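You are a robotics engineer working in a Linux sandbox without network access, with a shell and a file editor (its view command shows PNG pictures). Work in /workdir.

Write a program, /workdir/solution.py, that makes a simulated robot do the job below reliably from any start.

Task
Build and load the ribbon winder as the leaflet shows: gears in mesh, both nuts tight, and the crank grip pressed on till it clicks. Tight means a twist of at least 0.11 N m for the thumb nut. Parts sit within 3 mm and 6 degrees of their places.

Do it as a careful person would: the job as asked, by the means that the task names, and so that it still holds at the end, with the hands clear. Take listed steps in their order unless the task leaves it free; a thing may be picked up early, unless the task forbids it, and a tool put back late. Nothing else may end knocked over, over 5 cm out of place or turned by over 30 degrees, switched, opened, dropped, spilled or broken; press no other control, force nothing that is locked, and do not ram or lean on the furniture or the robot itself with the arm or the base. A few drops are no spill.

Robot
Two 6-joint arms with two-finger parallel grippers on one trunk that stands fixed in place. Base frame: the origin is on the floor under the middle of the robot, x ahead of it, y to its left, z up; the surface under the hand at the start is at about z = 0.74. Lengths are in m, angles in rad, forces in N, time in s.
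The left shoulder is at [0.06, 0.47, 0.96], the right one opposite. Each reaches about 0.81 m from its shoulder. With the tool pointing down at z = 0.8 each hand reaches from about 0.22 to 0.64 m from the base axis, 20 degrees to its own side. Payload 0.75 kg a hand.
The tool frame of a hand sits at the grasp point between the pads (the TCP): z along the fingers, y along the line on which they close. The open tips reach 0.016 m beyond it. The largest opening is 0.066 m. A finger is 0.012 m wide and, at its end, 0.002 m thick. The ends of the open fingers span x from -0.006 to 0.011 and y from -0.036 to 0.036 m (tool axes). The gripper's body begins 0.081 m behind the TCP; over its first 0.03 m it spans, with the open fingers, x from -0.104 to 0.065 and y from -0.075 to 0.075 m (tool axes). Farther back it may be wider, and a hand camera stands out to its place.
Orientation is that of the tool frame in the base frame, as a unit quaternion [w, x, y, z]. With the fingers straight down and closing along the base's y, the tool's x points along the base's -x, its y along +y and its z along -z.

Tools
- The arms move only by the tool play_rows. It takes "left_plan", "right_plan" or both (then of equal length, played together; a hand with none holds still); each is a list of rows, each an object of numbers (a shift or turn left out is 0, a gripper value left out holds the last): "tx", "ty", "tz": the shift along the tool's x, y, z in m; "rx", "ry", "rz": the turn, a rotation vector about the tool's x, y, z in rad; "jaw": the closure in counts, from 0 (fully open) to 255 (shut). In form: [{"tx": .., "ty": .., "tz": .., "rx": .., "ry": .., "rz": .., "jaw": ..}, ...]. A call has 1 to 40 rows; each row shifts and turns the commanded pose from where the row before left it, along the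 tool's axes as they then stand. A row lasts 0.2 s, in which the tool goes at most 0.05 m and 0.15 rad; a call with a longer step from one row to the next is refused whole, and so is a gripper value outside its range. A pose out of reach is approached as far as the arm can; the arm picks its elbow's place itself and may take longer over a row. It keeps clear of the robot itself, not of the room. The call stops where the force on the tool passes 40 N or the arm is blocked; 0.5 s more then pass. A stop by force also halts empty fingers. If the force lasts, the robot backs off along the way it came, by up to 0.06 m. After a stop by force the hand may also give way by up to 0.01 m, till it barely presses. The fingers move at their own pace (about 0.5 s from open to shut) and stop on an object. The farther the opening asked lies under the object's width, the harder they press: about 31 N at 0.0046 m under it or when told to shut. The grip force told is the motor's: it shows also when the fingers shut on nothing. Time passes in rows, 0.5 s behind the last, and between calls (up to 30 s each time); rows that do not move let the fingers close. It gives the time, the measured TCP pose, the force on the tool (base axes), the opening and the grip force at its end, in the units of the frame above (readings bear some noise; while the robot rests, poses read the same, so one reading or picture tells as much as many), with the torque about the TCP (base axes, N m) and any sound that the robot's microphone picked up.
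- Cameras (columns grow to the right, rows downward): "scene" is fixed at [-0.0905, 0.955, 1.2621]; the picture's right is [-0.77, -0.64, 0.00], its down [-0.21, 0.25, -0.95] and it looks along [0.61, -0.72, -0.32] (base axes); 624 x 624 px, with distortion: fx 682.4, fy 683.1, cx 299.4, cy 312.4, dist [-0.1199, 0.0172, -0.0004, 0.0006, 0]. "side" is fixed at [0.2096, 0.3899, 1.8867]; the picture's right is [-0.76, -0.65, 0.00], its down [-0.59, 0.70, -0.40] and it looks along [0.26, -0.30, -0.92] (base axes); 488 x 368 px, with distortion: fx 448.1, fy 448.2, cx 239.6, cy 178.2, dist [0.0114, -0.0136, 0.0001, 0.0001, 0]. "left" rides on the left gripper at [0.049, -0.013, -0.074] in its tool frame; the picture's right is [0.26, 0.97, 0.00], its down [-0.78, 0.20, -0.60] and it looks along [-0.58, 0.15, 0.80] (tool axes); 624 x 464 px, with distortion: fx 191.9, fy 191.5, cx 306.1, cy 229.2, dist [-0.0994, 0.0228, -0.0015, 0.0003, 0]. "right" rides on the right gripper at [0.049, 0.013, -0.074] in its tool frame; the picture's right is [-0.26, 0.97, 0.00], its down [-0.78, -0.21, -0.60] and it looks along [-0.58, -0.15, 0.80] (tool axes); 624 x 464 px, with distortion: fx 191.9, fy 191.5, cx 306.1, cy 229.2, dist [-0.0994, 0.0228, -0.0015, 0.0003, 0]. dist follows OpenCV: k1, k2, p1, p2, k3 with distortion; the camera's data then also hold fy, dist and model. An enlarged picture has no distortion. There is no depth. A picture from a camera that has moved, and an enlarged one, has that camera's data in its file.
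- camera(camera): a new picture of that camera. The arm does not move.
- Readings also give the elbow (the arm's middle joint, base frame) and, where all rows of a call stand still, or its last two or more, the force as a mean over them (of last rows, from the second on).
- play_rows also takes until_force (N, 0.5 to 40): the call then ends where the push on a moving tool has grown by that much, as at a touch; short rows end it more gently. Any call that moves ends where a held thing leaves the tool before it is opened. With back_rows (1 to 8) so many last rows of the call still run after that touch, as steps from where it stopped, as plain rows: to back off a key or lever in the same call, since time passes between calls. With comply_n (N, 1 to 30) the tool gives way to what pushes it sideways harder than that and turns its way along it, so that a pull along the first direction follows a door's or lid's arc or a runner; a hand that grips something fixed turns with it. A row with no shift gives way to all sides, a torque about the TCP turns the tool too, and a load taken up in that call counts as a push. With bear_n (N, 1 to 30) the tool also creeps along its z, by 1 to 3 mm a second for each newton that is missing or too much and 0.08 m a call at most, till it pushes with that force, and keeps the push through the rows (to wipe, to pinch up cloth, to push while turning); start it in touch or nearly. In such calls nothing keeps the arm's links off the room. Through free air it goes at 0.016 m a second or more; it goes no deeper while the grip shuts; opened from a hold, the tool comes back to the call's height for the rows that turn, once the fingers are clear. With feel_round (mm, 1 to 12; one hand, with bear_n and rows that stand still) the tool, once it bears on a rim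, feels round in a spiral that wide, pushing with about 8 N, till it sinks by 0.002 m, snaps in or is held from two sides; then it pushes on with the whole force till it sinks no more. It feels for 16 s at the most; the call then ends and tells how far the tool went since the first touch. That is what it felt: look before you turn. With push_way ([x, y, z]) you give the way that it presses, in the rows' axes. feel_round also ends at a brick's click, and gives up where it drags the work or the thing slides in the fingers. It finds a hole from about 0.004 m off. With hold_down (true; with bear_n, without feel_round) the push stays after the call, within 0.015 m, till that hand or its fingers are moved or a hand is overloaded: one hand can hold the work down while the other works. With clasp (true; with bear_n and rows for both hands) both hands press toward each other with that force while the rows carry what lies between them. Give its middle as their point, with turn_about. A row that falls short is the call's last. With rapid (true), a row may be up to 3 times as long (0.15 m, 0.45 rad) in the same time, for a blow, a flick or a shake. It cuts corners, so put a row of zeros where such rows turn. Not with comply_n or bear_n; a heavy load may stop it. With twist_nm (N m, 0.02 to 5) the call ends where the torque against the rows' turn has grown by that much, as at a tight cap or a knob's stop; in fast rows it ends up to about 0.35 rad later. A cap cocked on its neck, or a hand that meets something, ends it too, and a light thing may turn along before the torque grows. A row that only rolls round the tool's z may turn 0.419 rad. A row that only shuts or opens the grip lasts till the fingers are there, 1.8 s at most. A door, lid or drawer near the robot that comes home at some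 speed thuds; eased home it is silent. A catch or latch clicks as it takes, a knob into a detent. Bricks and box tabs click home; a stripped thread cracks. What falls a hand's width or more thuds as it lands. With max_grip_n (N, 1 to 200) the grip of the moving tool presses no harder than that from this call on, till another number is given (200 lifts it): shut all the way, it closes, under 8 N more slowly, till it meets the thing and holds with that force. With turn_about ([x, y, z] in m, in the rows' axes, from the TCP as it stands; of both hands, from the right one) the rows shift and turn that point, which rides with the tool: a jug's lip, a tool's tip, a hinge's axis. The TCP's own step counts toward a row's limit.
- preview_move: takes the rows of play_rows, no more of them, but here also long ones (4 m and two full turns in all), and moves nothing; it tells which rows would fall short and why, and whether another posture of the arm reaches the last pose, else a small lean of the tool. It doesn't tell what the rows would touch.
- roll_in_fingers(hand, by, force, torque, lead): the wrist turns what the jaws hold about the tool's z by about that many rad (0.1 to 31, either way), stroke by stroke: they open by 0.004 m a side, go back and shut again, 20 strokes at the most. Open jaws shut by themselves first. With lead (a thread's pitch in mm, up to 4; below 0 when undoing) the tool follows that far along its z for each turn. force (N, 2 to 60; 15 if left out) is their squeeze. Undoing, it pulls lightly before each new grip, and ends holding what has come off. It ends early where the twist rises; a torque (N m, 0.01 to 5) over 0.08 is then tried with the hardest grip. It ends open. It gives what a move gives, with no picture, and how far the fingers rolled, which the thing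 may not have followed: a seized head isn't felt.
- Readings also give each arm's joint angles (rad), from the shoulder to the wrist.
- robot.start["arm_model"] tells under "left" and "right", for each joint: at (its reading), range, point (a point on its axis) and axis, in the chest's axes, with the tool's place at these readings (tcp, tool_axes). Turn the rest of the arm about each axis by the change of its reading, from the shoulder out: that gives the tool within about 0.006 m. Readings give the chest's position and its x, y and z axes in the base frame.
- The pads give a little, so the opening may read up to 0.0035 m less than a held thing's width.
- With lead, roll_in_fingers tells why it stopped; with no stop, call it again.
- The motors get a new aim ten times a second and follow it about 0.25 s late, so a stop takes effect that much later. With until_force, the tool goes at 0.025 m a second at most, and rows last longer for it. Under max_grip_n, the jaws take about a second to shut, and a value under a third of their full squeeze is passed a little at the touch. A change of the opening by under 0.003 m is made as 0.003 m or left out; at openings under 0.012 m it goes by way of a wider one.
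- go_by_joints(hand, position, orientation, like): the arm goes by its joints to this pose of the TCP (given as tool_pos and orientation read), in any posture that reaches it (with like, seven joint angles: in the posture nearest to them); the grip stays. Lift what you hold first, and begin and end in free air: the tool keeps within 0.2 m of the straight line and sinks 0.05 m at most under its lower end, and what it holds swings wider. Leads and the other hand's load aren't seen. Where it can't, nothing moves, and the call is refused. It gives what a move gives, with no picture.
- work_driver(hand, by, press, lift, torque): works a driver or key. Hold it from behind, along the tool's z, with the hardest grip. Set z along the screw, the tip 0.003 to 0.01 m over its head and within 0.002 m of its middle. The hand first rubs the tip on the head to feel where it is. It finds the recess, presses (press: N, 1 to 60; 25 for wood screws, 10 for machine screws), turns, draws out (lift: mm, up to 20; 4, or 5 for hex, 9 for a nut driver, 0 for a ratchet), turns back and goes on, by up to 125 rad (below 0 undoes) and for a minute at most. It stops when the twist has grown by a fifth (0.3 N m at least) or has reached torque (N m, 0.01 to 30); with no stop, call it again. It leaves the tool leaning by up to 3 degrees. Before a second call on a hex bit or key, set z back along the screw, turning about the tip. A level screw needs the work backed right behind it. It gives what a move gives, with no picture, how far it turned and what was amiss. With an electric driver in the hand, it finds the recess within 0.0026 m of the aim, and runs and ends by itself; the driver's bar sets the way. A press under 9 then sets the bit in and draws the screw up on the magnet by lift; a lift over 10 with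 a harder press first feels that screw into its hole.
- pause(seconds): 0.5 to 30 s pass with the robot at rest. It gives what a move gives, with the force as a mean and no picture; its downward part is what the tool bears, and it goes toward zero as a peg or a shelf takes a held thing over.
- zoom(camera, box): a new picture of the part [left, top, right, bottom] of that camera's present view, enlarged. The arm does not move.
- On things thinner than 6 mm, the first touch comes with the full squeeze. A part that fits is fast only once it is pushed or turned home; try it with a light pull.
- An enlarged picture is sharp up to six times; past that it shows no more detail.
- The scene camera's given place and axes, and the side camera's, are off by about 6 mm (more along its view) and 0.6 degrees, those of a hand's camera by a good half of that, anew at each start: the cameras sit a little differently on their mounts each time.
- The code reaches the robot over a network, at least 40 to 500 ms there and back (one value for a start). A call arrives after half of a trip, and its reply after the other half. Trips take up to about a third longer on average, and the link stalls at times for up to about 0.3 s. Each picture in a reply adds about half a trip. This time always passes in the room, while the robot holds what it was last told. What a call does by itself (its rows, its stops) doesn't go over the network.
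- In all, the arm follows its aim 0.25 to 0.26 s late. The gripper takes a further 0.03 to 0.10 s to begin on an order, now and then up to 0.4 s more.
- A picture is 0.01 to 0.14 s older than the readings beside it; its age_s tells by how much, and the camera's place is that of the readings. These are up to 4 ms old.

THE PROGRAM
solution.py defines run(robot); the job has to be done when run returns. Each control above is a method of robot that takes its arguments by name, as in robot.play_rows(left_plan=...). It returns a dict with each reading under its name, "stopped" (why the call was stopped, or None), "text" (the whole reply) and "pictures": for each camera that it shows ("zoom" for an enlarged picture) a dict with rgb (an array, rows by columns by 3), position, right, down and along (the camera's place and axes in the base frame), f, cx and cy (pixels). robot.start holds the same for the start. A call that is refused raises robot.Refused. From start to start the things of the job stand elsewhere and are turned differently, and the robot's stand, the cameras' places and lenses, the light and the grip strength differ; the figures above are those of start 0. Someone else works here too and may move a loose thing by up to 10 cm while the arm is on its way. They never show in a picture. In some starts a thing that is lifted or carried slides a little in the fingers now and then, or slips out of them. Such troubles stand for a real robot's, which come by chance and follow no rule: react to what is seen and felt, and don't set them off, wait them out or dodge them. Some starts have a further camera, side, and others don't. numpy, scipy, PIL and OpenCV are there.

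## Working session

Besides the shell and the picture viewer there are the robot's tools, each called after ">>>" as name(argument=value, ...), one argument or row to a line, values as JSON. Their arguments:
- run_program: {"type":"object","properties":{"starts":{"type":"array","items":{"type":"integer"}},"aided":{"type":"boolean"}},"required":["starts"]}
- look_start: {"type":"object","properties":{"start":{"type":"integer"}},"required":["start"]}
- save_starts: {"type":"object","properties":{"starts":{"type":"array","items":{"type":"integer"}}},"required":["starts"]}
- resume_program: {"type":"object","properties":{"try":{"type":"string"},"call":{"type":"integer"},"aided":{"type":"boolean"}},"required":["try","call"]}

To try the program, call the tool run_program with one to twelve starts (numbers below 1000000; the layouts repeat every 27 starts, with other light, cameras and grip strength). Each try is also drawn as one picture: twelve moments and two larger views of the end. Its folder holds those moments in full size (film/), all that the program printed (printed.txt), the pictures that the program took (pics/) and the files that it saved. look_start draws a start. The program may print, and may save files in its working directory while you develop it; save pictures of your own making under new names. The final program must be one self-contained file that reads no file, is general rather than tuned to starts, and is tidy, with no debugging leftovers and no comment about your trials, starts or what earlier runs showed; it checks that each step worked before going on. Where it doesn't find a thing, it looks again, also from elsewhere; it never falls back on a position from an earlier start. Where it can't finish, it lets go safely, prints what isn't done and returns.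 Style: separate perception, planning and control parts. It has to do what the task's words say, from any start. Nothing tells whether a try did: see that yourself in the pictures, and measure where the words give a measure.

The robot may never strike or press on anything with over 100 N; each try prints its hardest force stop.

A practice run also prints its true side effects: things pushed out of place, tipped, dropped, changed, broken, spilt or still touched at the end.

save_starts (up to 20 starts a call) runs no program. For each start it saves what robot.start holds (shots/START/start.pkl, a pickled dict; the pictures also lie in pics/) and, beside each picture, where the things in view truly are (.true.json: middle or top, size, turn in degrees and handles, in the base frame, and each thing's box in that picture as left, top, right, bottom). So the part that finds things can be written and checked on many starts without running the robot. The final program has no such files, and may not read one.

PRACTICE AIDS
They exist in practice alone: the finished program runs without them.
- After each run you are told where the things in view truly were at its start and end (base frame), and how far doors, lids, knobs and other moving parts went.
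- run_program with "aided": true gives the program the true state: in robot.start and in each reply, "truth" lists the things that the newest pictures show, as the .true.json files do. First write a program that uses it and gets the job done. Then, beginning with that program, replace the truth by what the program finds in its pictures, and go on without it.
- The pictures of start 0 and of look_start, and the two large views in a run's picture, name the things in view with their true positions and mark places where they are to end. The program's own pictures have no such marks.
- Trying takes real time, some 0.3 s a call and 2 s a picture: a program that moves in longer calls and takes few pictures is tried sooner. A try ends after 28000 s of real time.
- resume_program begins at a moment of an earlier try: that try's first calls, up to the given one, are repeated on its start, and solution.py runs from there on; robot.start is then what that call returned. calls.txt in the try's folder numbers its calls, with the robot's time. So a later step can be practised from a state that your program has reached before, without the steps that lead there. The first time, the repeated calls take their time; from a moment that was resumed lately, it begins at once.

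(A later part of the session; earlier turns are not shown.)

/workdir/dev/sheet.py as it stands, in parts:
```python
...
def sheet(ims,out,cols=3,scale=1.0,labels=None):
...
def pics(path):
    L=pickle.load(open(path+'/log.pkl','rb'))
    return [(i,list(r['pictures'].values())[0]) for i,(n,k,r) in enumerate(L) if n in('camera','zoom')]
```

```bash
cd /workdir; cat dev/vis.py dev/sheet.py dev/cal1.py dev/cal2.py
```

```text
import numpy as np, cv2
from kin import *
from scipy.ndimage import map_coordinates, gaussian_filter1d
class View:
    def __init__(s,p):
        s.rgb=p['rgb'];s.img=p['rgb'].astype(np.float32)
        R=np.array([p['right'],p['down'],p['along']],float).T
        U,_,V=np.linalg.svd(R);s.T=frame(U@V,p['position'])
        s.f=np.array([p['f'],p.get('fy',p['f'])]);s.c=np.array([p['cx'],p['cy']]);s.dist=np.array(p.get('dist',np.zeros(5)),float)
    def proj(s,C):
        z=np.maximum(C[...,2],1e-4);x=C[...,0]/z;y=C[...,1]/z
        k1,k2,p1,p2,k3=s.dist;r=x*x+y*y;g=1+r*(k1+r*(k2+r*k3))
        return np.stack([x*g+2*p1*x*y+p2*(r+2*x*x),y*g+p1*(r+2*y*y)+2*p2*x*y],-1)*s.f+s.c
    def rays(s,uv):
        K=np.array([[s.f[0],0,s.c[0]],[0,s.f[1],s.c[1]],[0,0,1]])
        n=cv2.undistortPointsIter(np.asarray(uv,float).reshape(-1,1,2),K,s.dist,None,None,(3,40,1e-7))[:,0]
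        return np.c_[n,np.ones(len(n))]
    def sample(s,uv,img=None):
        img=s.img if img is None else img
        sh=uv.shape[:-1];m=uv.reshape(sh[0],-1,2).astype(np.float32)
        o=cv2.remap(img,m[...,0],m[...,1],cv2.INTER_LINEAR,borderMode=cv2.BORDER_REPLICATE)
        return o.reshape(sh+img.shape[2:])
def rect(a,b,z,n=25):
    C=np.array([[-a,-b,z],[a,-b,z],[a,b,z],[-a,b,z]]);P=[];D=[]
    for i in range(4):
        t=np.linspace(0.04,0.96,n)[:,None];P.append(C[i]+(C[(i+1)%4]-C[i])*t);d=C[(i+1)%4]-C[i];D.append(np.tile(d/np.linalg.norm(d),(n,1)))
    return np.vstack(P),np.vstack(D)
import sys, pickle, numpy as np, cv2
def sheet(ims,out,cols=3,scale=1.0,labels=None):
    h=max(i.shape[0] for i in ims);w=max(i.shape[1] for i in ims)
    rows=(len(ims)+cols-1)//cols
    W=np.zeros((rows*h,cols*w,3),np.uint8)
    for k,i in enumerate(ims):
        i=np.ascontiguousarray(i).copy()
        if labels: cv2.putText(i,str(labels[k]),(5,20),cv2.FONT_HERSHEY_SIMPLEX,0.6,(255,0,255),2)
        W[k//cols*h:k//cols*h+i.shape[0],k%cols*w:k%cols*w+i.shape[1]]=i
    if scale!=1: W=cv2.resize(W,None,fx=scale,fy=scale,interpolation=cv2.INTER_AREA if scale<1 else cv2.INTER_CUBIC)
    cv2.imwrite(out,W[...,::-1])
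def pics(path):
    L=pickle.load(open(path+'/log.pkl','rb'))
    return [(i,list(r['pictures'].values())[0]) for i,(n,k,r) in enumerate(L) if n in('camera','zoom')]
import sys,pickle; sys.path.insert(0,'/workdir/dev')
from vis import *; from sheet import *
from scipy.optimize import least_squares
def edges(v,T,P,D,mask,rng,dark):
    C=app(inv(T),P);u=v.proj(C);t=v.proj(app(inv(T),P+D*1e-3))-u;t/=np.linalg.norm(t,axis=1)[:,None]+1e-12
    n=np.c_[-t[:,1],t[:,0]]
    o=v.proj(app(inv(T),P+np.cross(D,UP)*1e-3))-u; n*=np.sign((n*o).sum(1))[:,None]
    H,W=mask.shape
    ok=(C[:,2]>0.03)&(np.hypot(C[:,0],C[:,1])<2*C[:,2])&(u[:,0]>5)&(u[:,0]<W-5)&(u[:,1]>5)&(u[:,1]<H-5)
    s=np.arange(-rng-3,rng+3.01,0.5);uv=u[:,None]+n[:,None]*s[None,:,None]
    m=v.sample(uv,mask);col=v.sample(uv);dk=v.sample(uv,dark)
    g=np.linalg.norm(gaussian_filter1d(col,1.5,axis=1,order=1),axis=2)
    sc=np.zeros_like(m);sc[:,5:-5]=(m[:,:-10]-m[:,10:])
    sc=sc*g*np.exp(-0.5*(s/(rng*0.8))**2)
    k=np.clip(sc.argmax(1),2,len(s)-3);i=np.arange(len(k))
    ok&=sc[i,k]>1.5; ok&=dk[i,np.minimum(k+5,len(s)-1)]<0.3
    a,b,c=g[i,k-1],g[i,k],g[i,k+1];d=np.clip(0.5*(a-c)/np.minimum(a-2*b+c,-1e-6),-1,1)
    return ok,u+n*(s[k]+0.5*d)[:,None],n
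def masks(v):
    I=cv2.GaussianBlur(v.img,(0,0),0.7);R,G,B=I.transpose(2,0,1)+1
    teal=np.clip((np.log(G/R)-0.15)/0.15,0,1)
    grey=np.clip((np.log(B/R)+0.2)/0.1,0,1)*(1-teal)*np.clip((G-70)/20,0,1)
    dark=(I.max(2)<45).astype(np.uint8);dark=cv2.dilate(cv2.morphologyEx(dark,cv2.MORPH_OPEN,np.ones((9,9))),np.ones((5,5))).astype(np.float32)
    return teal.astype(np.float32),grey.astype(np.float32),dark
def load(path):
    L=pickle.load(open(path+'/log.pkl','rb'));th={}
    for n,k,r in L:
        if r and 'truth' in r:
            for t in r['truth']: th[t['name']]=t
    out=[]
    for i,(n,k,r) in enumerate(L):
        if n=='camera' and L[i-1][0]=='note':
            h=k['camera'];out.append(dict(h=h,v=View(r['pictures'][h]),q=joints(L[i-2][2],h),T=read_pose(L[i-2][2],h),cmd=L[i-1][1][1],r=L[i-2][2]))
    return th,out
if __name__=='__main__':
  for path in sys.argv[1:]:
    th,obs=load(path);ims=[]
    objs=[]
    for n,z,mi in(('gear board',.754,1),('spool board',.754,1),('winder base',.748,0)):
        t=th[n];F=frame(rz(np.radians(t['yaw'])),[*t['centre'][:2],0]);P,D=rect(t['size'][0]/2,t['size'][1]/2,z)
        objs.append((app(F,P),D@F[:3,:3].T,mi))
    for o in obs:
        v=o['v'];M=masks(v);T=v.T.copy()
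        for rng in(25,20,14,10,6,4,3,3):
            E=[edges(v,T,P,D,M[mi],rng,M[2]) for P,D,mi in objs]
            PP=np.vstack([P[e[0]] for (P,D,mi),e in zip(objs,E)]);U=np.vstack([e[1][e[0]] for e in E]);N=np.vstack([e[2][e[0]] for e in E])
            mk=lambda x:T@frame(rot(x[:3]),x[3:])
            def res(x): return np.r_[((v.proj(app(inv(mk(x)),PP))-U)*N).sum(1), (mk(x)[:3,3]-v.T[:3,3])*rng*10]
            s=least_squares(res,np.zeros(6),loss='cauchy',f_scale=rng/6,x_scale=[1,1,1,.2,.2,.2]);T=mk(s.x)
        o['E']=E;o['Tc']=T;o['n']=len(PP);o['rms']=np.median(np.abs(s.fun))
        print(o['h'],len(PP),'%.2f'%o['rms'],((T[:3,3]-v.T[:3,3])*1000).round(1),np.degrees(rotvec(T[:3,:3]@v.T[:3,:3].T)).round(2),o['q'].round(2))
        im=v.rgb.copy()
        for P,D,mi in objs:
            for u in v.proj(app(inv(T),P)):
                if abs(u).max()<1e4: cv2.circle(im,(int(round(u[0])),int(round(u[1]))),1,(255,0,255),-1)
        for u in U: cv2.circle(im,(int(round(u[0])),int(round(u[1]))),1,(0,255,0),-1)
        ims.append(im)
    sheet(ims[:48:4],'/tmp/a.png',4,0.75)
    pickle.dump((th,[{k:(v if k!='v' else v) for k,v in o.items()} for o in obs]),open(path+'/cal.pkl','wb'))
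import sys,pickle; sys.path.insert(0,'/workdir/dev')
from vis import *
from scipy.optimize import least_squares
np.set_printoptions(suppress=True,linewidth=170,precision=3)
def grav(h,q):
    F=chain(h,q);ms=[(1,[0.03,0,0.2],0.8),(2,[0,0,0.1],0.32),(3,[0,0,0.05],0.41),(4,[0,0,0.05],0.115),(5,[0,0,-0.09],0.5)]
    t=np.zeros(6)
    for i,c,m in ms:
        p=app(F[i],c)
        for j in range(i+1): t[j]+=np.cross(p-F[j][:3,3],[0,0,-9.81*m])@F[j][:3,AX[j]]
    return t
for path in sys.argv[1:]:
    th,obs=pickle.load(open(path+'/cal.pkl','rb'))
    obs=[o for o in obs if o['rms']<0.6 and np.linalg.norm(o['Tc'][:3,3]-o['v'].T[:3,3])<0.03]
    names=['gear board','spool board','winder base']
    for o in obs:
        o['g']=grav(o['h'],o['q']);o['M']=inv(o['T'])@o['v'].T; o['q']=ik(o['h'],o['T'])*0+o['q'];o['e']=ik(o['h'],o['cmd'])-o['q']
    Mn={h:obs[[o['h'] for o in obs].index(h)]['M'] for h in('left','right')}
    def res(x,mode,per=False):
        out=[]
        for k,o in enumerate(obs):
            a=x[:30] if o['h']=='right' else x[30:60]
            dq=a[:6].copy()
            if mode>=1: dq+=a[12:18]*o['g']
            if mode>=2: dq+=a[18:24]*np.tanh(o['g']/0.05)
            if mode>=3: dq+=a[24:30]*o['e']*100
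            T=fk(o['h'],o['q']+dq)@Mn[o['h']]@frame(rot(a[6:9]),a[9:12]);Ti=inv(T);r=[]
            for j,(n,e) in enumerate(zip(names,o['E'])):
                t=th[n];b=x[60+3*j:63+3*j];F=frame(rz(np.radians(t['yaw'])+b[0]),[t['centre'][0]+b[1],t['centre'][1]+b[2],0])
                P,D=rect(t['size'][0]/2+x[70+(j==2)],t['size'][1]/2+x[70+(j==2)],.754 if j<2 else .748+x[69])
                r.append(((o['v'].proj(app(Ti@F,P[e[0]]))-e[1][e[0]])*e[2][e[0]]).sum(1))
            out.append(np.concatenate(r))
        if per: return out
        return np.r_[np.concatenate(out),x[:60]*10,x[60:69]*np.tile([100,2000,2000],3),x[69:]*10]
    x=np.zeros(72)
    for mode in range(4):
        s=least_squares(res,x,args=(mode,),loss='soft_l1',f_scale=0.3,x_scale=0.01,max_nfev=25);x=s.x
        print(path,'mode',mode,'cost',s.cost,'med',np.median(np.abs(s.fun)))
        for a in (x[:30],x[30:60]): print('   off',np.degrees(a[:6]),'cam',np.degrees(a[6:9]),a[9:12]*1000,'\n   comp',np.degrees(a[12:18]),'back',np.degrees(a[18:24]),'fr',a[24:30]*100)
        print('   objs',x[60:]*1000)
        print('   ',np.array([np.median(np.abs(r)) for r in res(x,mode,True)]).round(2))
    print(np.array([o['g'] for o in obs[:5]]));print(np.array([o['e'] for o in obs[:10]])*1000)
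```

View /workdir/start0/pics/000_scene.png

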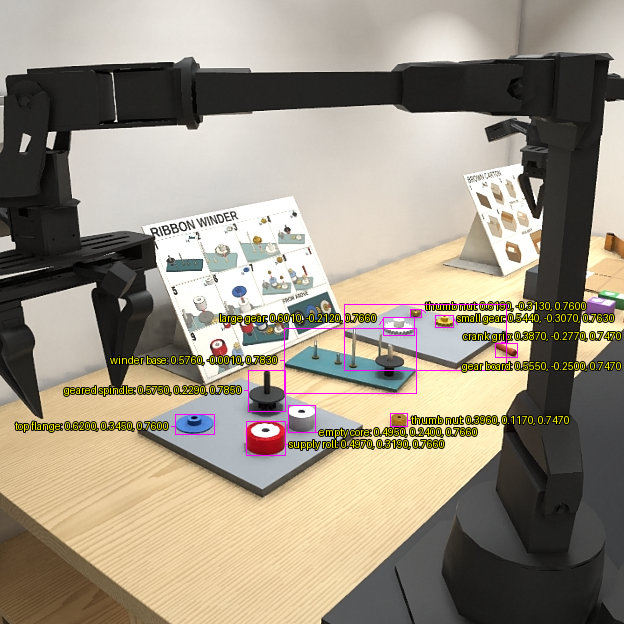

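>>> run_program(
  starts=[0,1,2,3,4,5,7,8,9,10],
  aided=true,
)

```text
start 0: the program ran to its end; ended at 66 s after 45 calls; force stops 0; side effects: none; picture: runs/007_start0/film.png
truly, at the start (base frame, m): winder base middle [0.576, -0.001, 0.783], turned 11.0 degrees; large gear middle [0.601, -0.212, 0.766], turned -57.0 degrees; small gear middle [0.544, -0.307, 0.763], turned -166.0 degrees; geared spindle middle [0.575, 0.229, 0.785], turned 167.0 degrees; empty core middle [0.495, 0.24, 0.766], turned -90.0 degrees; top flange middle [0.62, 0.345, 0.76], turned -90.0 degrees; supply roll middle [0.497, 0.319, 0.766], turned 63.0 degrees; thumb nut middle [0.396, 0.117, 0.747], turned 170.0 degrees; thumb nut middle [0.619, -0.313, 0.76], turned -154.0 degrees; crank grip middle [0.387, -0.277, 0.747], turned -113.0 degrees; gear board middle [0.555, -0.25, 0.747], turned -90.0 degrees
truly, at the end (base frame, m): winder base middle [0.576, -0.001, 0.783], turned 11.0 degrees; large gear middle [0.601, -0.212, 0.766], turned -57.0 degrees; small gear middle [0.544, -0.307, 0.763], turned -166.0 degrees; geared spindle middle [0.575, 0.229, 0.785], turned 167.0 degrees; empty core middle [0.495, 0.24, 0.766], turned -90.0 degrees; top flange middle [0.62, 0.345, 0.76], turned -90.0 degrees; supply roll middle [0.497, 0.319, 0.766], turned 63.0 degrees; thumb nut middle [0.396, 0.117, 0.747], turned 170.0 degrees; thumb nut middle [0.619, -0.313, 0.76], turned -154.0 degrees; crank grip middle [0.387, -0.277, 0.747], turned -113.0 degrees; hair clip box middle [0.31, -0.655, 0.756], turned -90.0 degrees; shipping label middle [0.415, -0.7, 0.815], turned -90.0 degrees; satin petal box middle [0.21, -0.655, 0.755], turned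 -91.0 degrees; label feeder middle [0.441, -0.7, 0.777], turned -90.0 degrees; spool board middle [0.555, 0.29, 0.747], turned -90.0 degrees; gear board middle [0.555, -0.25, 0.747], turned -90.0 degrees

start 1: the program ran to its end; ended at 69 s after 45 calls; force stops 0; side effects: none; picture: runs/007_start1/film.png
truly, at the start (base frame, m): winder base middle [0.545, 0.011, 0.783], turned -114.0 degrees; large gear middle [0.615, -0.205, 0.766], turned -90.0 degrees; small gear middle [0.62, -0.31, 0.763], turned -90.0 degrees; geared spindle middle [0.62, 0.248, 0.785], turned -88.0 degrees; empty core middle [0.532, 0.243, 0.766], turned -96.0 degrees; top flange middle [0.616, 0.353, 0.76], turned -88.0 degrees; supply roll middle [0.537, 0.33, 0.766], turned -104.0 degrees; thumb nut middle [0.44, -0.257, 0.76], turned -3.0 degrees; thumb nut middle [0.532, -0.26, 0.76], turned -123.0 degrees; crank grip middle [0.385, -0.268, 0.747], turned -176.0 degrees; gear board middle [0.555, -0.25, 0.747], turned -90.0 degrees; spool board middle [0.553, 0.296, 0.747], turned -88.0 degrees
truly, at the end (base frame, m): winder base middle [0.545, 0.011, 0.783], turned -114.0 degrees; large gear middle [0.615, -0.205, 0.766], turned -90.0 degrees; small gear middle [0.62, -0.31, 0.763], turned -90.0 degrees; geared spindle middle [0.62, 0.248, 0.785], turned -88.0 degrees; empty core middle [0.532, 0.243, 0.766], turned -96.0 degrees; top flange middle [0.616, 0.353, 0.76], turned -88.0 degrees; supply roll middle [0.537, 0.33, 0.766], turned -104.0 degrees; thumb nut middle [0.44, -0.257, 0.76], turned -3.0 degrees; thumb nut middle [0.532, -0.26, 0.76], turned -123.0 degrees; crank grip middle [0.385, -0.268, 0.747], turned -176.0 degrees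; hair clip box middle [0.31, -0.655, 0.756], turned -90.0 degrees; shipping label middle [0.415, -0.7, 0.815], turned -90.0 degrees; satin petal box middle [0.21, -0.655, 0.755], turned -91.0 degrees; label feeder middle [0.441, -0.7, 0.777], turned -90.0 degrees; spool board middle [0.553, 0.296, 0.747], turned -88.0 degrees; gear board middle [0.555, -0.25, 0.747], turned -90.0 degrees

start 2: the program ran to its end; ended at 61 s after 45 calls; force stops 0; side effects: none; picture: runs/007_start2/film.png
truly, at the start (base frame, m): winder base middle [0.622, 0.029, 0.783], turned -21.0 degrees; large gear middle [0.665, -0.245, 0.766], turned 9.0 degrees; small gear middle [0.551, -0.308, 0.763], turned 156.0 degrees; geared spindle middle [0.67, 0.24, 0.785], turned -90.0 degrees; empty core middle [0.58, 0.264, 0.766], turned -107.0 degrees; top flange middle [0.626, 0.34, 0.76], turned -21.0 degrees; supply roll middle [0.545, 0.345, 0.766], turned -90.0 degrees; thumb nut middle [0.537, -0.41, 0.747], turned 39.0 degrees; thumb nut middle [0.572, -0.249, 0.76], turned -61.0 degrees; crank grip middle [0.689, -0.101, 0.754], turned 97.0 degrees; spool board middle [0.605, 0.29, 0.747], turned -90.0 degrees; gear board middle [0.604, -0.242, 0.747], turned -85.0 degrees
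truly, at the end (base frame, m): winder base middle [0.622, 0.029, 0.783], turned -21.0 degrees; large gear middle [0.665, -0.245, 0.766], turned 9.0 degrees; small gear middle [0.551, -0.308, 0.763], turned 156.0 degrees; geared spindle middle [0.67, 0.24, 0.785], turned -90.0 degrees; empty core middle [0.58, 0.264, 0.766], turned -107.0 degrees; top flange middle [0.626, 0.34, 0.76], turned -21.0 degrees; supply roll middle [0.545, 0.345, 0.766], turned -90.0 degrees; thumb nut middle [0.537, -0.41, 0.747], turned 39.0 degrees; thumb nut middle [0.572, -0.249, 0.76], turned -61.0 degrees; crank grip middle [0.689, -0.101, 0.754], turned 97.0 degrees; satin petal box middle [0.26, -0.655, 0.755], turned -91.0 degrees; hair clip box middle [0.36, -0.655, 0.756], turned -90.0 degrees; shipping label middle [0.465, -0.7, 0.815], turned -90.0 degrees; label feeder middle [0.491, -0.7, 0.777], turned -90.0 degrees; spool board middle [0.605, 0.29, 0.747], turned -90.0 degrees

start 3: the program ran to its end; ended at 67 s after 45 calls; force stops 0; side effects: none; picture: runs/007_start3/film.png
truly, at the start (base frame, m): winder base middle [0.546, -0.067, 0.783], turned -76.0 degrees; large gear middle [0.599, -0.334, 0.766], turned -89.0 degrees; small gear middle [0.572, -0.402, 0.763], turned 1.0 degrees; geared spindle middle [0.62, 0.14, 0.785], turned -90.0 degrees; empty core middle [0.542, 0.133, 0.766], turned -26.0 degrees; top flange middle [0.608, 0.236, 0.76], turned -126.0 degrees; supply roll middle [0.495, 0.245, 0.766], turned -90.0 degrees; thumb nut middle [0.416, 0.032, 0.747], turned 126.0 degrees; thumb nut middle [0.501, -0.35, 0.76], turned 90.0 degrees; crank grip middle [0.459, -0.201, 0.747], turned 83.0 degrees; spool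 board middle [0.555, 0.19, 0.747], turned -90.0 degrees; gear board middle [0.54, -0.38, 0.747], turned -89.0 degrees
truly, at the end (base frame, m): winder base middle [0.546, -0.067, 0.783], turned -76.0 degrees; large gear middle [0.599, -0.334, 0.766], turned -89.0 degrees; small gear middle [0.572, -0.402, 0.763], turned 1.0 degrees; geared spindle middle [0.62, 0.14, 0.785], turned -90.0 degrees; empty core middle [0.542, 0.133, 0.766], turned -26.0 degrees; top flange middle [0.608, 0.236, 0.76], turned -126.0 degrees; supply roll middle [0.495, 0.245, 0.766], turned -90.0 degrees; thumb nut middle [0.416, 0.032, 0.747], turned 126.0 degrees; thumb nut middle [0.501, -0.35, 0.76], turned 90.0 degrees; crank grip middle [0.459, -0.201, 0.747], turned 83.0 degrees; gear board middle [0.54, -0.38, 0.747], turned -89.0 degrees; hair clip box middle [0.31, -0.755, 0.756], turned -90.0 degrees; satin petal box middle [0.21, -0.755, 0.755], turned -91.0 degrees; shipping label middle [0.415, -0.8, 0.815], turned -90.0 degrees

start 4: the program ran to its end; ended at 74 s after 45 calls; force stops 0; side effects: none; picture: runs/007_start4/film.png
truly, at the start (base frame, m): winder base middle [0.527, 0.068, 0.783], turned 170.0 degrees; large gear middle [0.611, -0.187, 0.766], turned -90.0 degrees; small gear middle [0.556, -0.274, 0.763], turned 94.0 degrees; geared spindle middle [0.568, 0.232, 0.785], turned 149.0 degrees; empty core middle [0.495, 0.24, 0.766], turned -90.0 degrees; top flange middle [0.62, 0.345, 0.76], turned -90.0 degrees; supply roll middle [0.54, 0.338, 0.766], turned 12.0 degrees; thumb nut middle [0.554, -0.12, 0.76], turned -55.0 degrees; thumb nut middle [0.492, -0.192, 0.76], turned 151.0 degrees; crank grip middle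 [0.637, -0.075, 0.747], turned 152.0 degrees; shipping label middle [0.415, -0.7, 0.815], turned -90.0 degrees; label feeder middle [0.441, -0.7, 0.777], turned -90.0 degrees; hair clip box middle [0.31, -0.655, 0.756], turned -90.0 degrees; satin petal box middle [0.21, -0.655, 0.755], turned -91.0 degrees; brown carton left wall middle [0.32, -0.89, 0.748], turned to 2.0 degrees (shut 90.0, open 0.0); brown carton left top flap middle [0.405, -0.89, 0.748], turned to 0.0 degrees (shut 90.0, open 0.0)
truly, at the end (base frame, m): winder base middle [0.527, 0.068, 0.783], turned 170.0 degrees; large gear middle [0.611, -0.187, 0.766], turned -90.0 degrees; small gear middle [0.556, -0.274, 0.763], turned 94.0 degrees; geared spindle middle [0.568, 0.232, 0.785], turned 149.0 degrees; empty core middle [0.495, 0.24, 0.766], turned -90.0 degrees; top flange middle [0.62, 0.345, 0.76], turned -90.0 degrees; supply roll middle [0.54, 0.338, 0.766], turned 12.0 degrees; thumb nut middle [0.554, -0.12, 0.76], turned -55.0 degrees; thumb nut middle [0.492, -0.192, 0.76], turned 151.0 degrees; crank grip middle [0.637, -0.075, 0.747], turned 152.0 degrees; hair clip box middle [0.31, -0.655, 0.756], turned -90.0 degrees; shipping label middle [0.415, -0.7, 0.815], turned -90.0 degrees; satin petal box middle [0.21, -0.655, 0.755], turned -91.0 degrees; label feeder middle [0.441, -0.7, 0.777], turned -90.0 degrees; spool board middle [0.555, 0.29, 0.747], turned -90.0 degrees; gear board middle [0.551, -0.232, 0.747], turned -90.0 degrees
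truly, parts that move: brown carton left wall turns from 90 (shut) to 0 (open) degrees: 2 at the start, 2 to 2 on the way, 2 at the end; brown carton left top flap turns from 90 (shut) to 0 (open) degrees: 0 at the start, 0 to 0 on the way, 0 at the end

start 5: the program ran to its end; ended at 71 s after 45 calls; force stops 0; side effects: none; picture: runs/007_start5/film.png
truly, at the start (base frame, m): winder base middle [0.552, -0.07, 0.783], turned -86.0 degrees; large gear middle [0.613, -0.305, 0.766], turned -91.0 degrees; small gear middle [0.543, -0.409, 0.763], turned 60.0 degrees; geared spindle middle [0.62, 0.14, 0.785], turned -90.0 degrees; empty core middle [0.5, 0.151, 0.766], turned 171.0 degrees; top flange middle [0.583, 0.224, 0.76], turned 170.0 degrees; supply roll middle [0.495, 0.245, 0.766], turned -90.0 degrees; thumb nut middle [0.54, -0.272, 0.76], turned -70.0 degrees; thumb nut middle [0.492, -0.347, 0.76], turned -91.0 degrees; crank grip middle [0.411, -0.172, 0.747], turned -119.0 degrees; spool board middle [0.555, 0.19, 0.747], turned -90.0 degrees; gear board middle [0.552, -0.348, 0.747], turned -91.0 degrees
truly, at the end (base frame, m): winder base middle [0.552, -0.07, 0.783], turned -86.0 degrees; large gear middle [0.613, -0.305, 0.766], turned -91.0 degrees; small gear middle [0.543, -0.409, 0.763], turned 60.0 degrees; geared spindle middle [0.62, 0.14, 0.785], turned -90.0 degrees; empty core middle [0.5, 0.151, 0.766], turned 171.0 degrees; top flange middle [0.583, 0.224, 0.76], turned 170.0 degrees; supply roll middle [0.495, 0.245, 0.766], turned -90.0 degrees; thumb nut middle [0.54, -0.272, 0.76], turned -70.0 degrees; thumb nut middle [0.492, -0.347, 0.76], turned -91.0 degrees; crank grip middle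 [0.411, -0.172, 0.747], turned -119.0 degrees; gear board middle [0.552, -0.348, 0.747], turned -91.0 degrees; hair clip box middle [0.31, -0.755, 0.756], turned -90.0 degrees; satin petal box middle [0.21, -0.755, 0.755], turned -91.0 degrees; shipping label middle [0.415, -0.8, 0.815], turned -90.0 degrees; label feeder middle [0.441, -0.8, 0.777], turned -90.0 degrees

start 7: the program ran to its end; ended at 63 s after 45 calls; force stops 0; side effects: none; picture: runs/007_start7/film.png
truly, at the start (base frame, m): winder base middle [0.542, 0.015, 0.783], turned -118.0 degrees; large gear middle [0.613, -0.283, 0.766], turned -107.0 degrees; small gear middle [0.528, -0.299, 0.763], turned 73.0 degrees; geared spindle middle [0.584, 0.244, 0.785], turned -2.0 degrees; empty core middle [0.495, 0.24, 0.766], turned -90.0 degrees; top flange middle [0.62, 0.345, 0.76], turned -90.0 degrees; supply roll middle [0.548, 0.345, 0.766], turned 179.0 degrees; thumb nut middle [0.69, -0.189, 0.752], turned 59.0 degrees; thumb nut middle [0.51, -0.227, 0.76], turned 64.0 degrees; crank grip middle [0.392, -0.234, 0.747], turned 177.0 degrees; gear board middle [0.549, -0.244, 0.747], turned -91.0 degrees
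truly, at the end (base frame, m): winder base middle [0.542, 0.015, 0.783], turned -118.0 degrees; large gear middle [0.613, -0.283, 0.766], turned -107.0 degrees; small gear middle [0.528, -0.299, 0.763], turned 73.0 degrees; geared spindle middle [0.584, 0.244, 0.785], turned -2.0 degrees; empty core middle [0.495, 0.24, 0.766], turned -90.0 degrees; top flange middle [0.62, 0.345, 0.76], turned -90.0 degrees; supply roll middle [0.548, 0.345, 0.766], turned 179.0 degrees; thumb nut middle [0.69, -0.189, 0.752], turned 59.0 degrees; thumb nut middle [0.51, -0.227, 0.76], turned 64.0 degrees; crank grip middle [0.392, -0.234, 0.747], turned 177.0 degrees; hair clip box middle [0.31, -0.655, 0.756], turned -90.0 degrees; shipping label middle [0.415, -0.7, 0.815], turned -90.0 degrees; satin petal box middle [0.21, -0.655, 0.755], turned -91.0 degrees; label feeder middle [0.441, -0.7, 0.777], turned -90.0 degrees; spool board middle [0.555, 0.29, 0.747], turned -90.0 degrees; gear board middle [0.549, -0.244, 0.747], turned -91.0 degrees

start 8: the program ran to its end; ended at 77 s after 45 calls; force stops 0; side effects: none; picture: runs/007_start8/film.png
truly, at the start (base frame, m): winder base middle [0.524, -0.081, 0.783], turned -124.0 degrees; large gear middle [0.566, -0.293, 0.766], turned 77.0 degrees; small gear middle [0.588, -0.375, 0.763], turned -168.0 degrees; geared spindle middle [0.62, 0.14, 0.785], turned -90.0 degrees; empty core middle [0.546, 0.17, 0.766], turned 8.0 degrees; top flange middle [0.62, 0.245, 0.76], turned -90.0 degrees; supply roll middle [0.495, 0.245, 0.766], turned -90.0 degrees; thumb nut middle [0.546, -0.457, 0.76], turned -106.0 degrees; thumb nut middle [0.506, -0.41, 0.76], turned -141.0 degrees; crank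 grip middle [0.435, -0.402, 0.761], turned 158.0 degrees; spool board middle [0.555, 0.19, 0.747], turned -90.0 degrees; gear board middle [0.555, -0.35, 0.747], turned -90.0 degrees
truly, at the end (base frame, m): winder base middle [0.524, -0.081, 0.783], turned -124.0 degrees; large gear middle [0.566, -0.293, 0.766], turned 77.0 degrees; small gear middle [0.588, -0.375, 0.763], turned -168.0 degrees; geared spindle middle [0.62, 0.14, 0.785], turned -90.0 degrees; empty core middle [0.546, 0.17, 0.766], turned 8.0 degrees; top flange middle [0.62, 0.245, 0.76], turned -90.0 degrees; supply roll middle [0.495, 0.245, 0.766], turned -90.0 degrees; thumb nut middle [0.546, -0.457, 0.76], turned -106.0 degrees; thumb nut middle [0.506, -0.41, 0.76], turned -141.0 degrees; crank grip middle [0.435, -0.402, 0.761], turned 158.0 degrees; gear board middle [0.555, -0.35, 0.747], turned -90.0 degrees; hair clip box middle [0.31, -0.755, 0.756], turned -90.0 degrees; satin petal box middle [0.21, -0.755, 0.755], turned -91.0 degrees; shipping label middle [0.415, -0.8, 0.815], turned -90.0 degrees; label feeder middle [0.441, -0.8, 0.777], turned -90.0 degrees

start 9: the program ran to its end; ended at 65 s after 45 calls; force stops 0; side effects: none; picture: runs/007_start9/film.png
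truly, at the start (base frame, m): winder base middle [0.526, 0.037, 0.783], turned -88.0 degrees; large gear middle [0.555, -0.192, 0.766], turned 95.0 degrees; small gear middle [0.6, -0.314, 0.763], turned -90.0 degrees; geared spindle middle [0.569, 0.24, 0.785], turned 166.0 degrees; empty core middle [0.495, 0.24, 0.766], turned -90.0 degrees; top flange middle [0.62, 0.345, 0.76], turned -90.0 degrees; supply roll middle [0.495, 0.345, 0.766], turned -90.0 degrees; thumb nut middle [0.437, -0.093, 0.747], turned 18.0 degrees; thumb nut middle [0.585, -0.268, 0.76], turned -2.0 degrees; crank grip middle [0.594, -0.388, 0.747], turned -92.0 degrees; spool board middle [0.555, 0.29, 0.747], turned -90.0 degrees; gear board middle [0.535, -0.255, 0.747], turned -90.0 degrees
truly, at the end (base frame, m): winder base middle [0.526, 0.037, 0.783], turned -88.0 degrees; large gear middle [0.555, -0.192, 0.766], turned 95.0 degrees; small gear middle [0.6, -0.314, 0.763], turned -90.0 degrees; geared spindle middle [0.569, 0.24, 0.785], turned 166.0 degrees; empty core middle [0.495, 0.24, 0.766], turned -90.0 degrees; top flange middle [0.62, 0.345, 0.76], turned -90.0 degrees; supply roll middle [0.495, 0.345, 0.766], turned -90.0 degrees; thumb nut middle [0.437, -0.093, 0.747], turned 18.0 degrees; thumb nut middle [0.585, -0.268, 0.76], turned -2.0 degrees; crank grip middle [0.594, -0.388, 0.747], turned -92.0 degrees; hair clip box middle [0.31, -0.655, 0.756], turned -90.0 degrees; shipping label middle [0.415, -0.7, 0.815], turned -90.0 degrees; satin petal box middle [0.21, -0.655, 0.755], turned -91.0 degrees; label feeder middle [0.441, -0.7, 0.777], turned -90.0 degrees; spool board middle [0.555, 0.29, 0.747], turned -90.0 degrees; gear board middle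 [0.535, -0.255, 0.747], turned -90.0 degrees

start 10: the program ran to its end; ended at 84 s after 45 calls; force stops 0; side effects: none; picture: runs/007_start10/film.png
truly, at the start (base frame, m): winder base middle [0.546, 0.013, 0.783], turned 108.0 degrees; large gear middle [0.582, -0.212, 0.766], turned 95.0 degrees; small gear middle [0.62, -0.31, 0.763], turned -90.0 degrees; geared spindle middle [0.612, 0.234, 0.785], turned -98.0 degrees; empty core middle [0.532, 0.24, 0.766], turned 65.0 degrees; top flange middle [0.591, 0.341, 0.76], turned 50.0 degrees; supply roll middle [0.502, 0.354, 0.766], turned -98.0 degrees; thumb nut middle [0.466, -0.375, 0.75], turned -133.0 degrees; thumb nut middle [0.53, -0.287, 0.76], turned 176.0 degrees; crank grip middle [0.702, -0.385, 0.747], turned 121.0 degrees; shipping label middle [0.415, -0.7, 0.815], turned -90.0 degrees; label feeder middle [0.441, -0.7, 0.777], turned -90.0 degrees; spool board middle [0.555, 0.292, 0.747], turned -98.0 degrees; hair clip box middle [0.31, -0.655, 0.756], turned -90.0 degrees; satin petal box middle [0.21, -0.655, 0.755], turned -91.0 degrees; brown carton left wall middle [0.32, -0.89, 0.748], turned to 2.0 degrees (shut 90.0, open 0.0)
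truly, at the end (base frame, m): winder base middle [0.546, 0.013, 0.783], turned 108.0 degrees; large gear middle [0.582, -0.212, 0.766], turned 95.0 degrees; small gear middle [0.62, -0.31, 0.763], turned -90.0 degrees; geared spindle middle [0.612, 0.234, 0.785], turned -98.0 degrees; empty core middle [0.532, 0.24, 0.766], turned 65.0 degrees; top flange middle [0.591, 0.341, 0.76], turned 50.0 degrees; supply roll middle [0.502, 0.354, 0.766], turned -98.0 degrees; thumb nut middle [0.466, -0.375, 0.75], turned -133.0 degrees; thumb nut middle [0.53, -0.287, 0.76], turned 176.0 degrees; crank grip middle [0.702, -0.385, 0.747], turned 121.0 degrees; hair clip box middle [0.31, -0.655, 0.756], turned -90.0 degrees; shipping label middle [0.415, -0.7, 0.815], turned -90.0 degrees; satin petal box middle [0.21, -0.655, 0.755], turned -91.0 degrees; label feeder middle [0.441, -0.7, 0.777], turned -90.0 degrees; spool board middle [0.555, 0.292, 0.747], turned -98.0 degrees; gear board middle [0.555, -0.25, 0.747], turned -90.0 degrees
truly, parts that move: brown carton left wall turns from 90 (shut) to 0 (open) degrees: 2 at the start, 2 to 2 on the way, 2 at the end; brown carton left top flap turns from 90 (shut) to 0 (open) degrees: 0 at the start, 0 to 0 on the way, 0 at the end
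```

```bash
cd /workdir; cat > /tmp/s.py <<'E'
import sys; sys.path.insert(0,'/workdir/dev')
from sheet import *
P=pics(sys.argv[1])
ims=[p['rgb'] for i,p in P if 'dist' in p]
sheet(ims[:7]+ims[7:12],'/tmp/a.png',3,0.85)
z=[p['rgb'] for i,p in P if 'dist' not in p]
sheet(z,'/tmp/b.png',3,0.85)
E
python /tmp/s.py runs/007_start2
```

```text
(no output)
```

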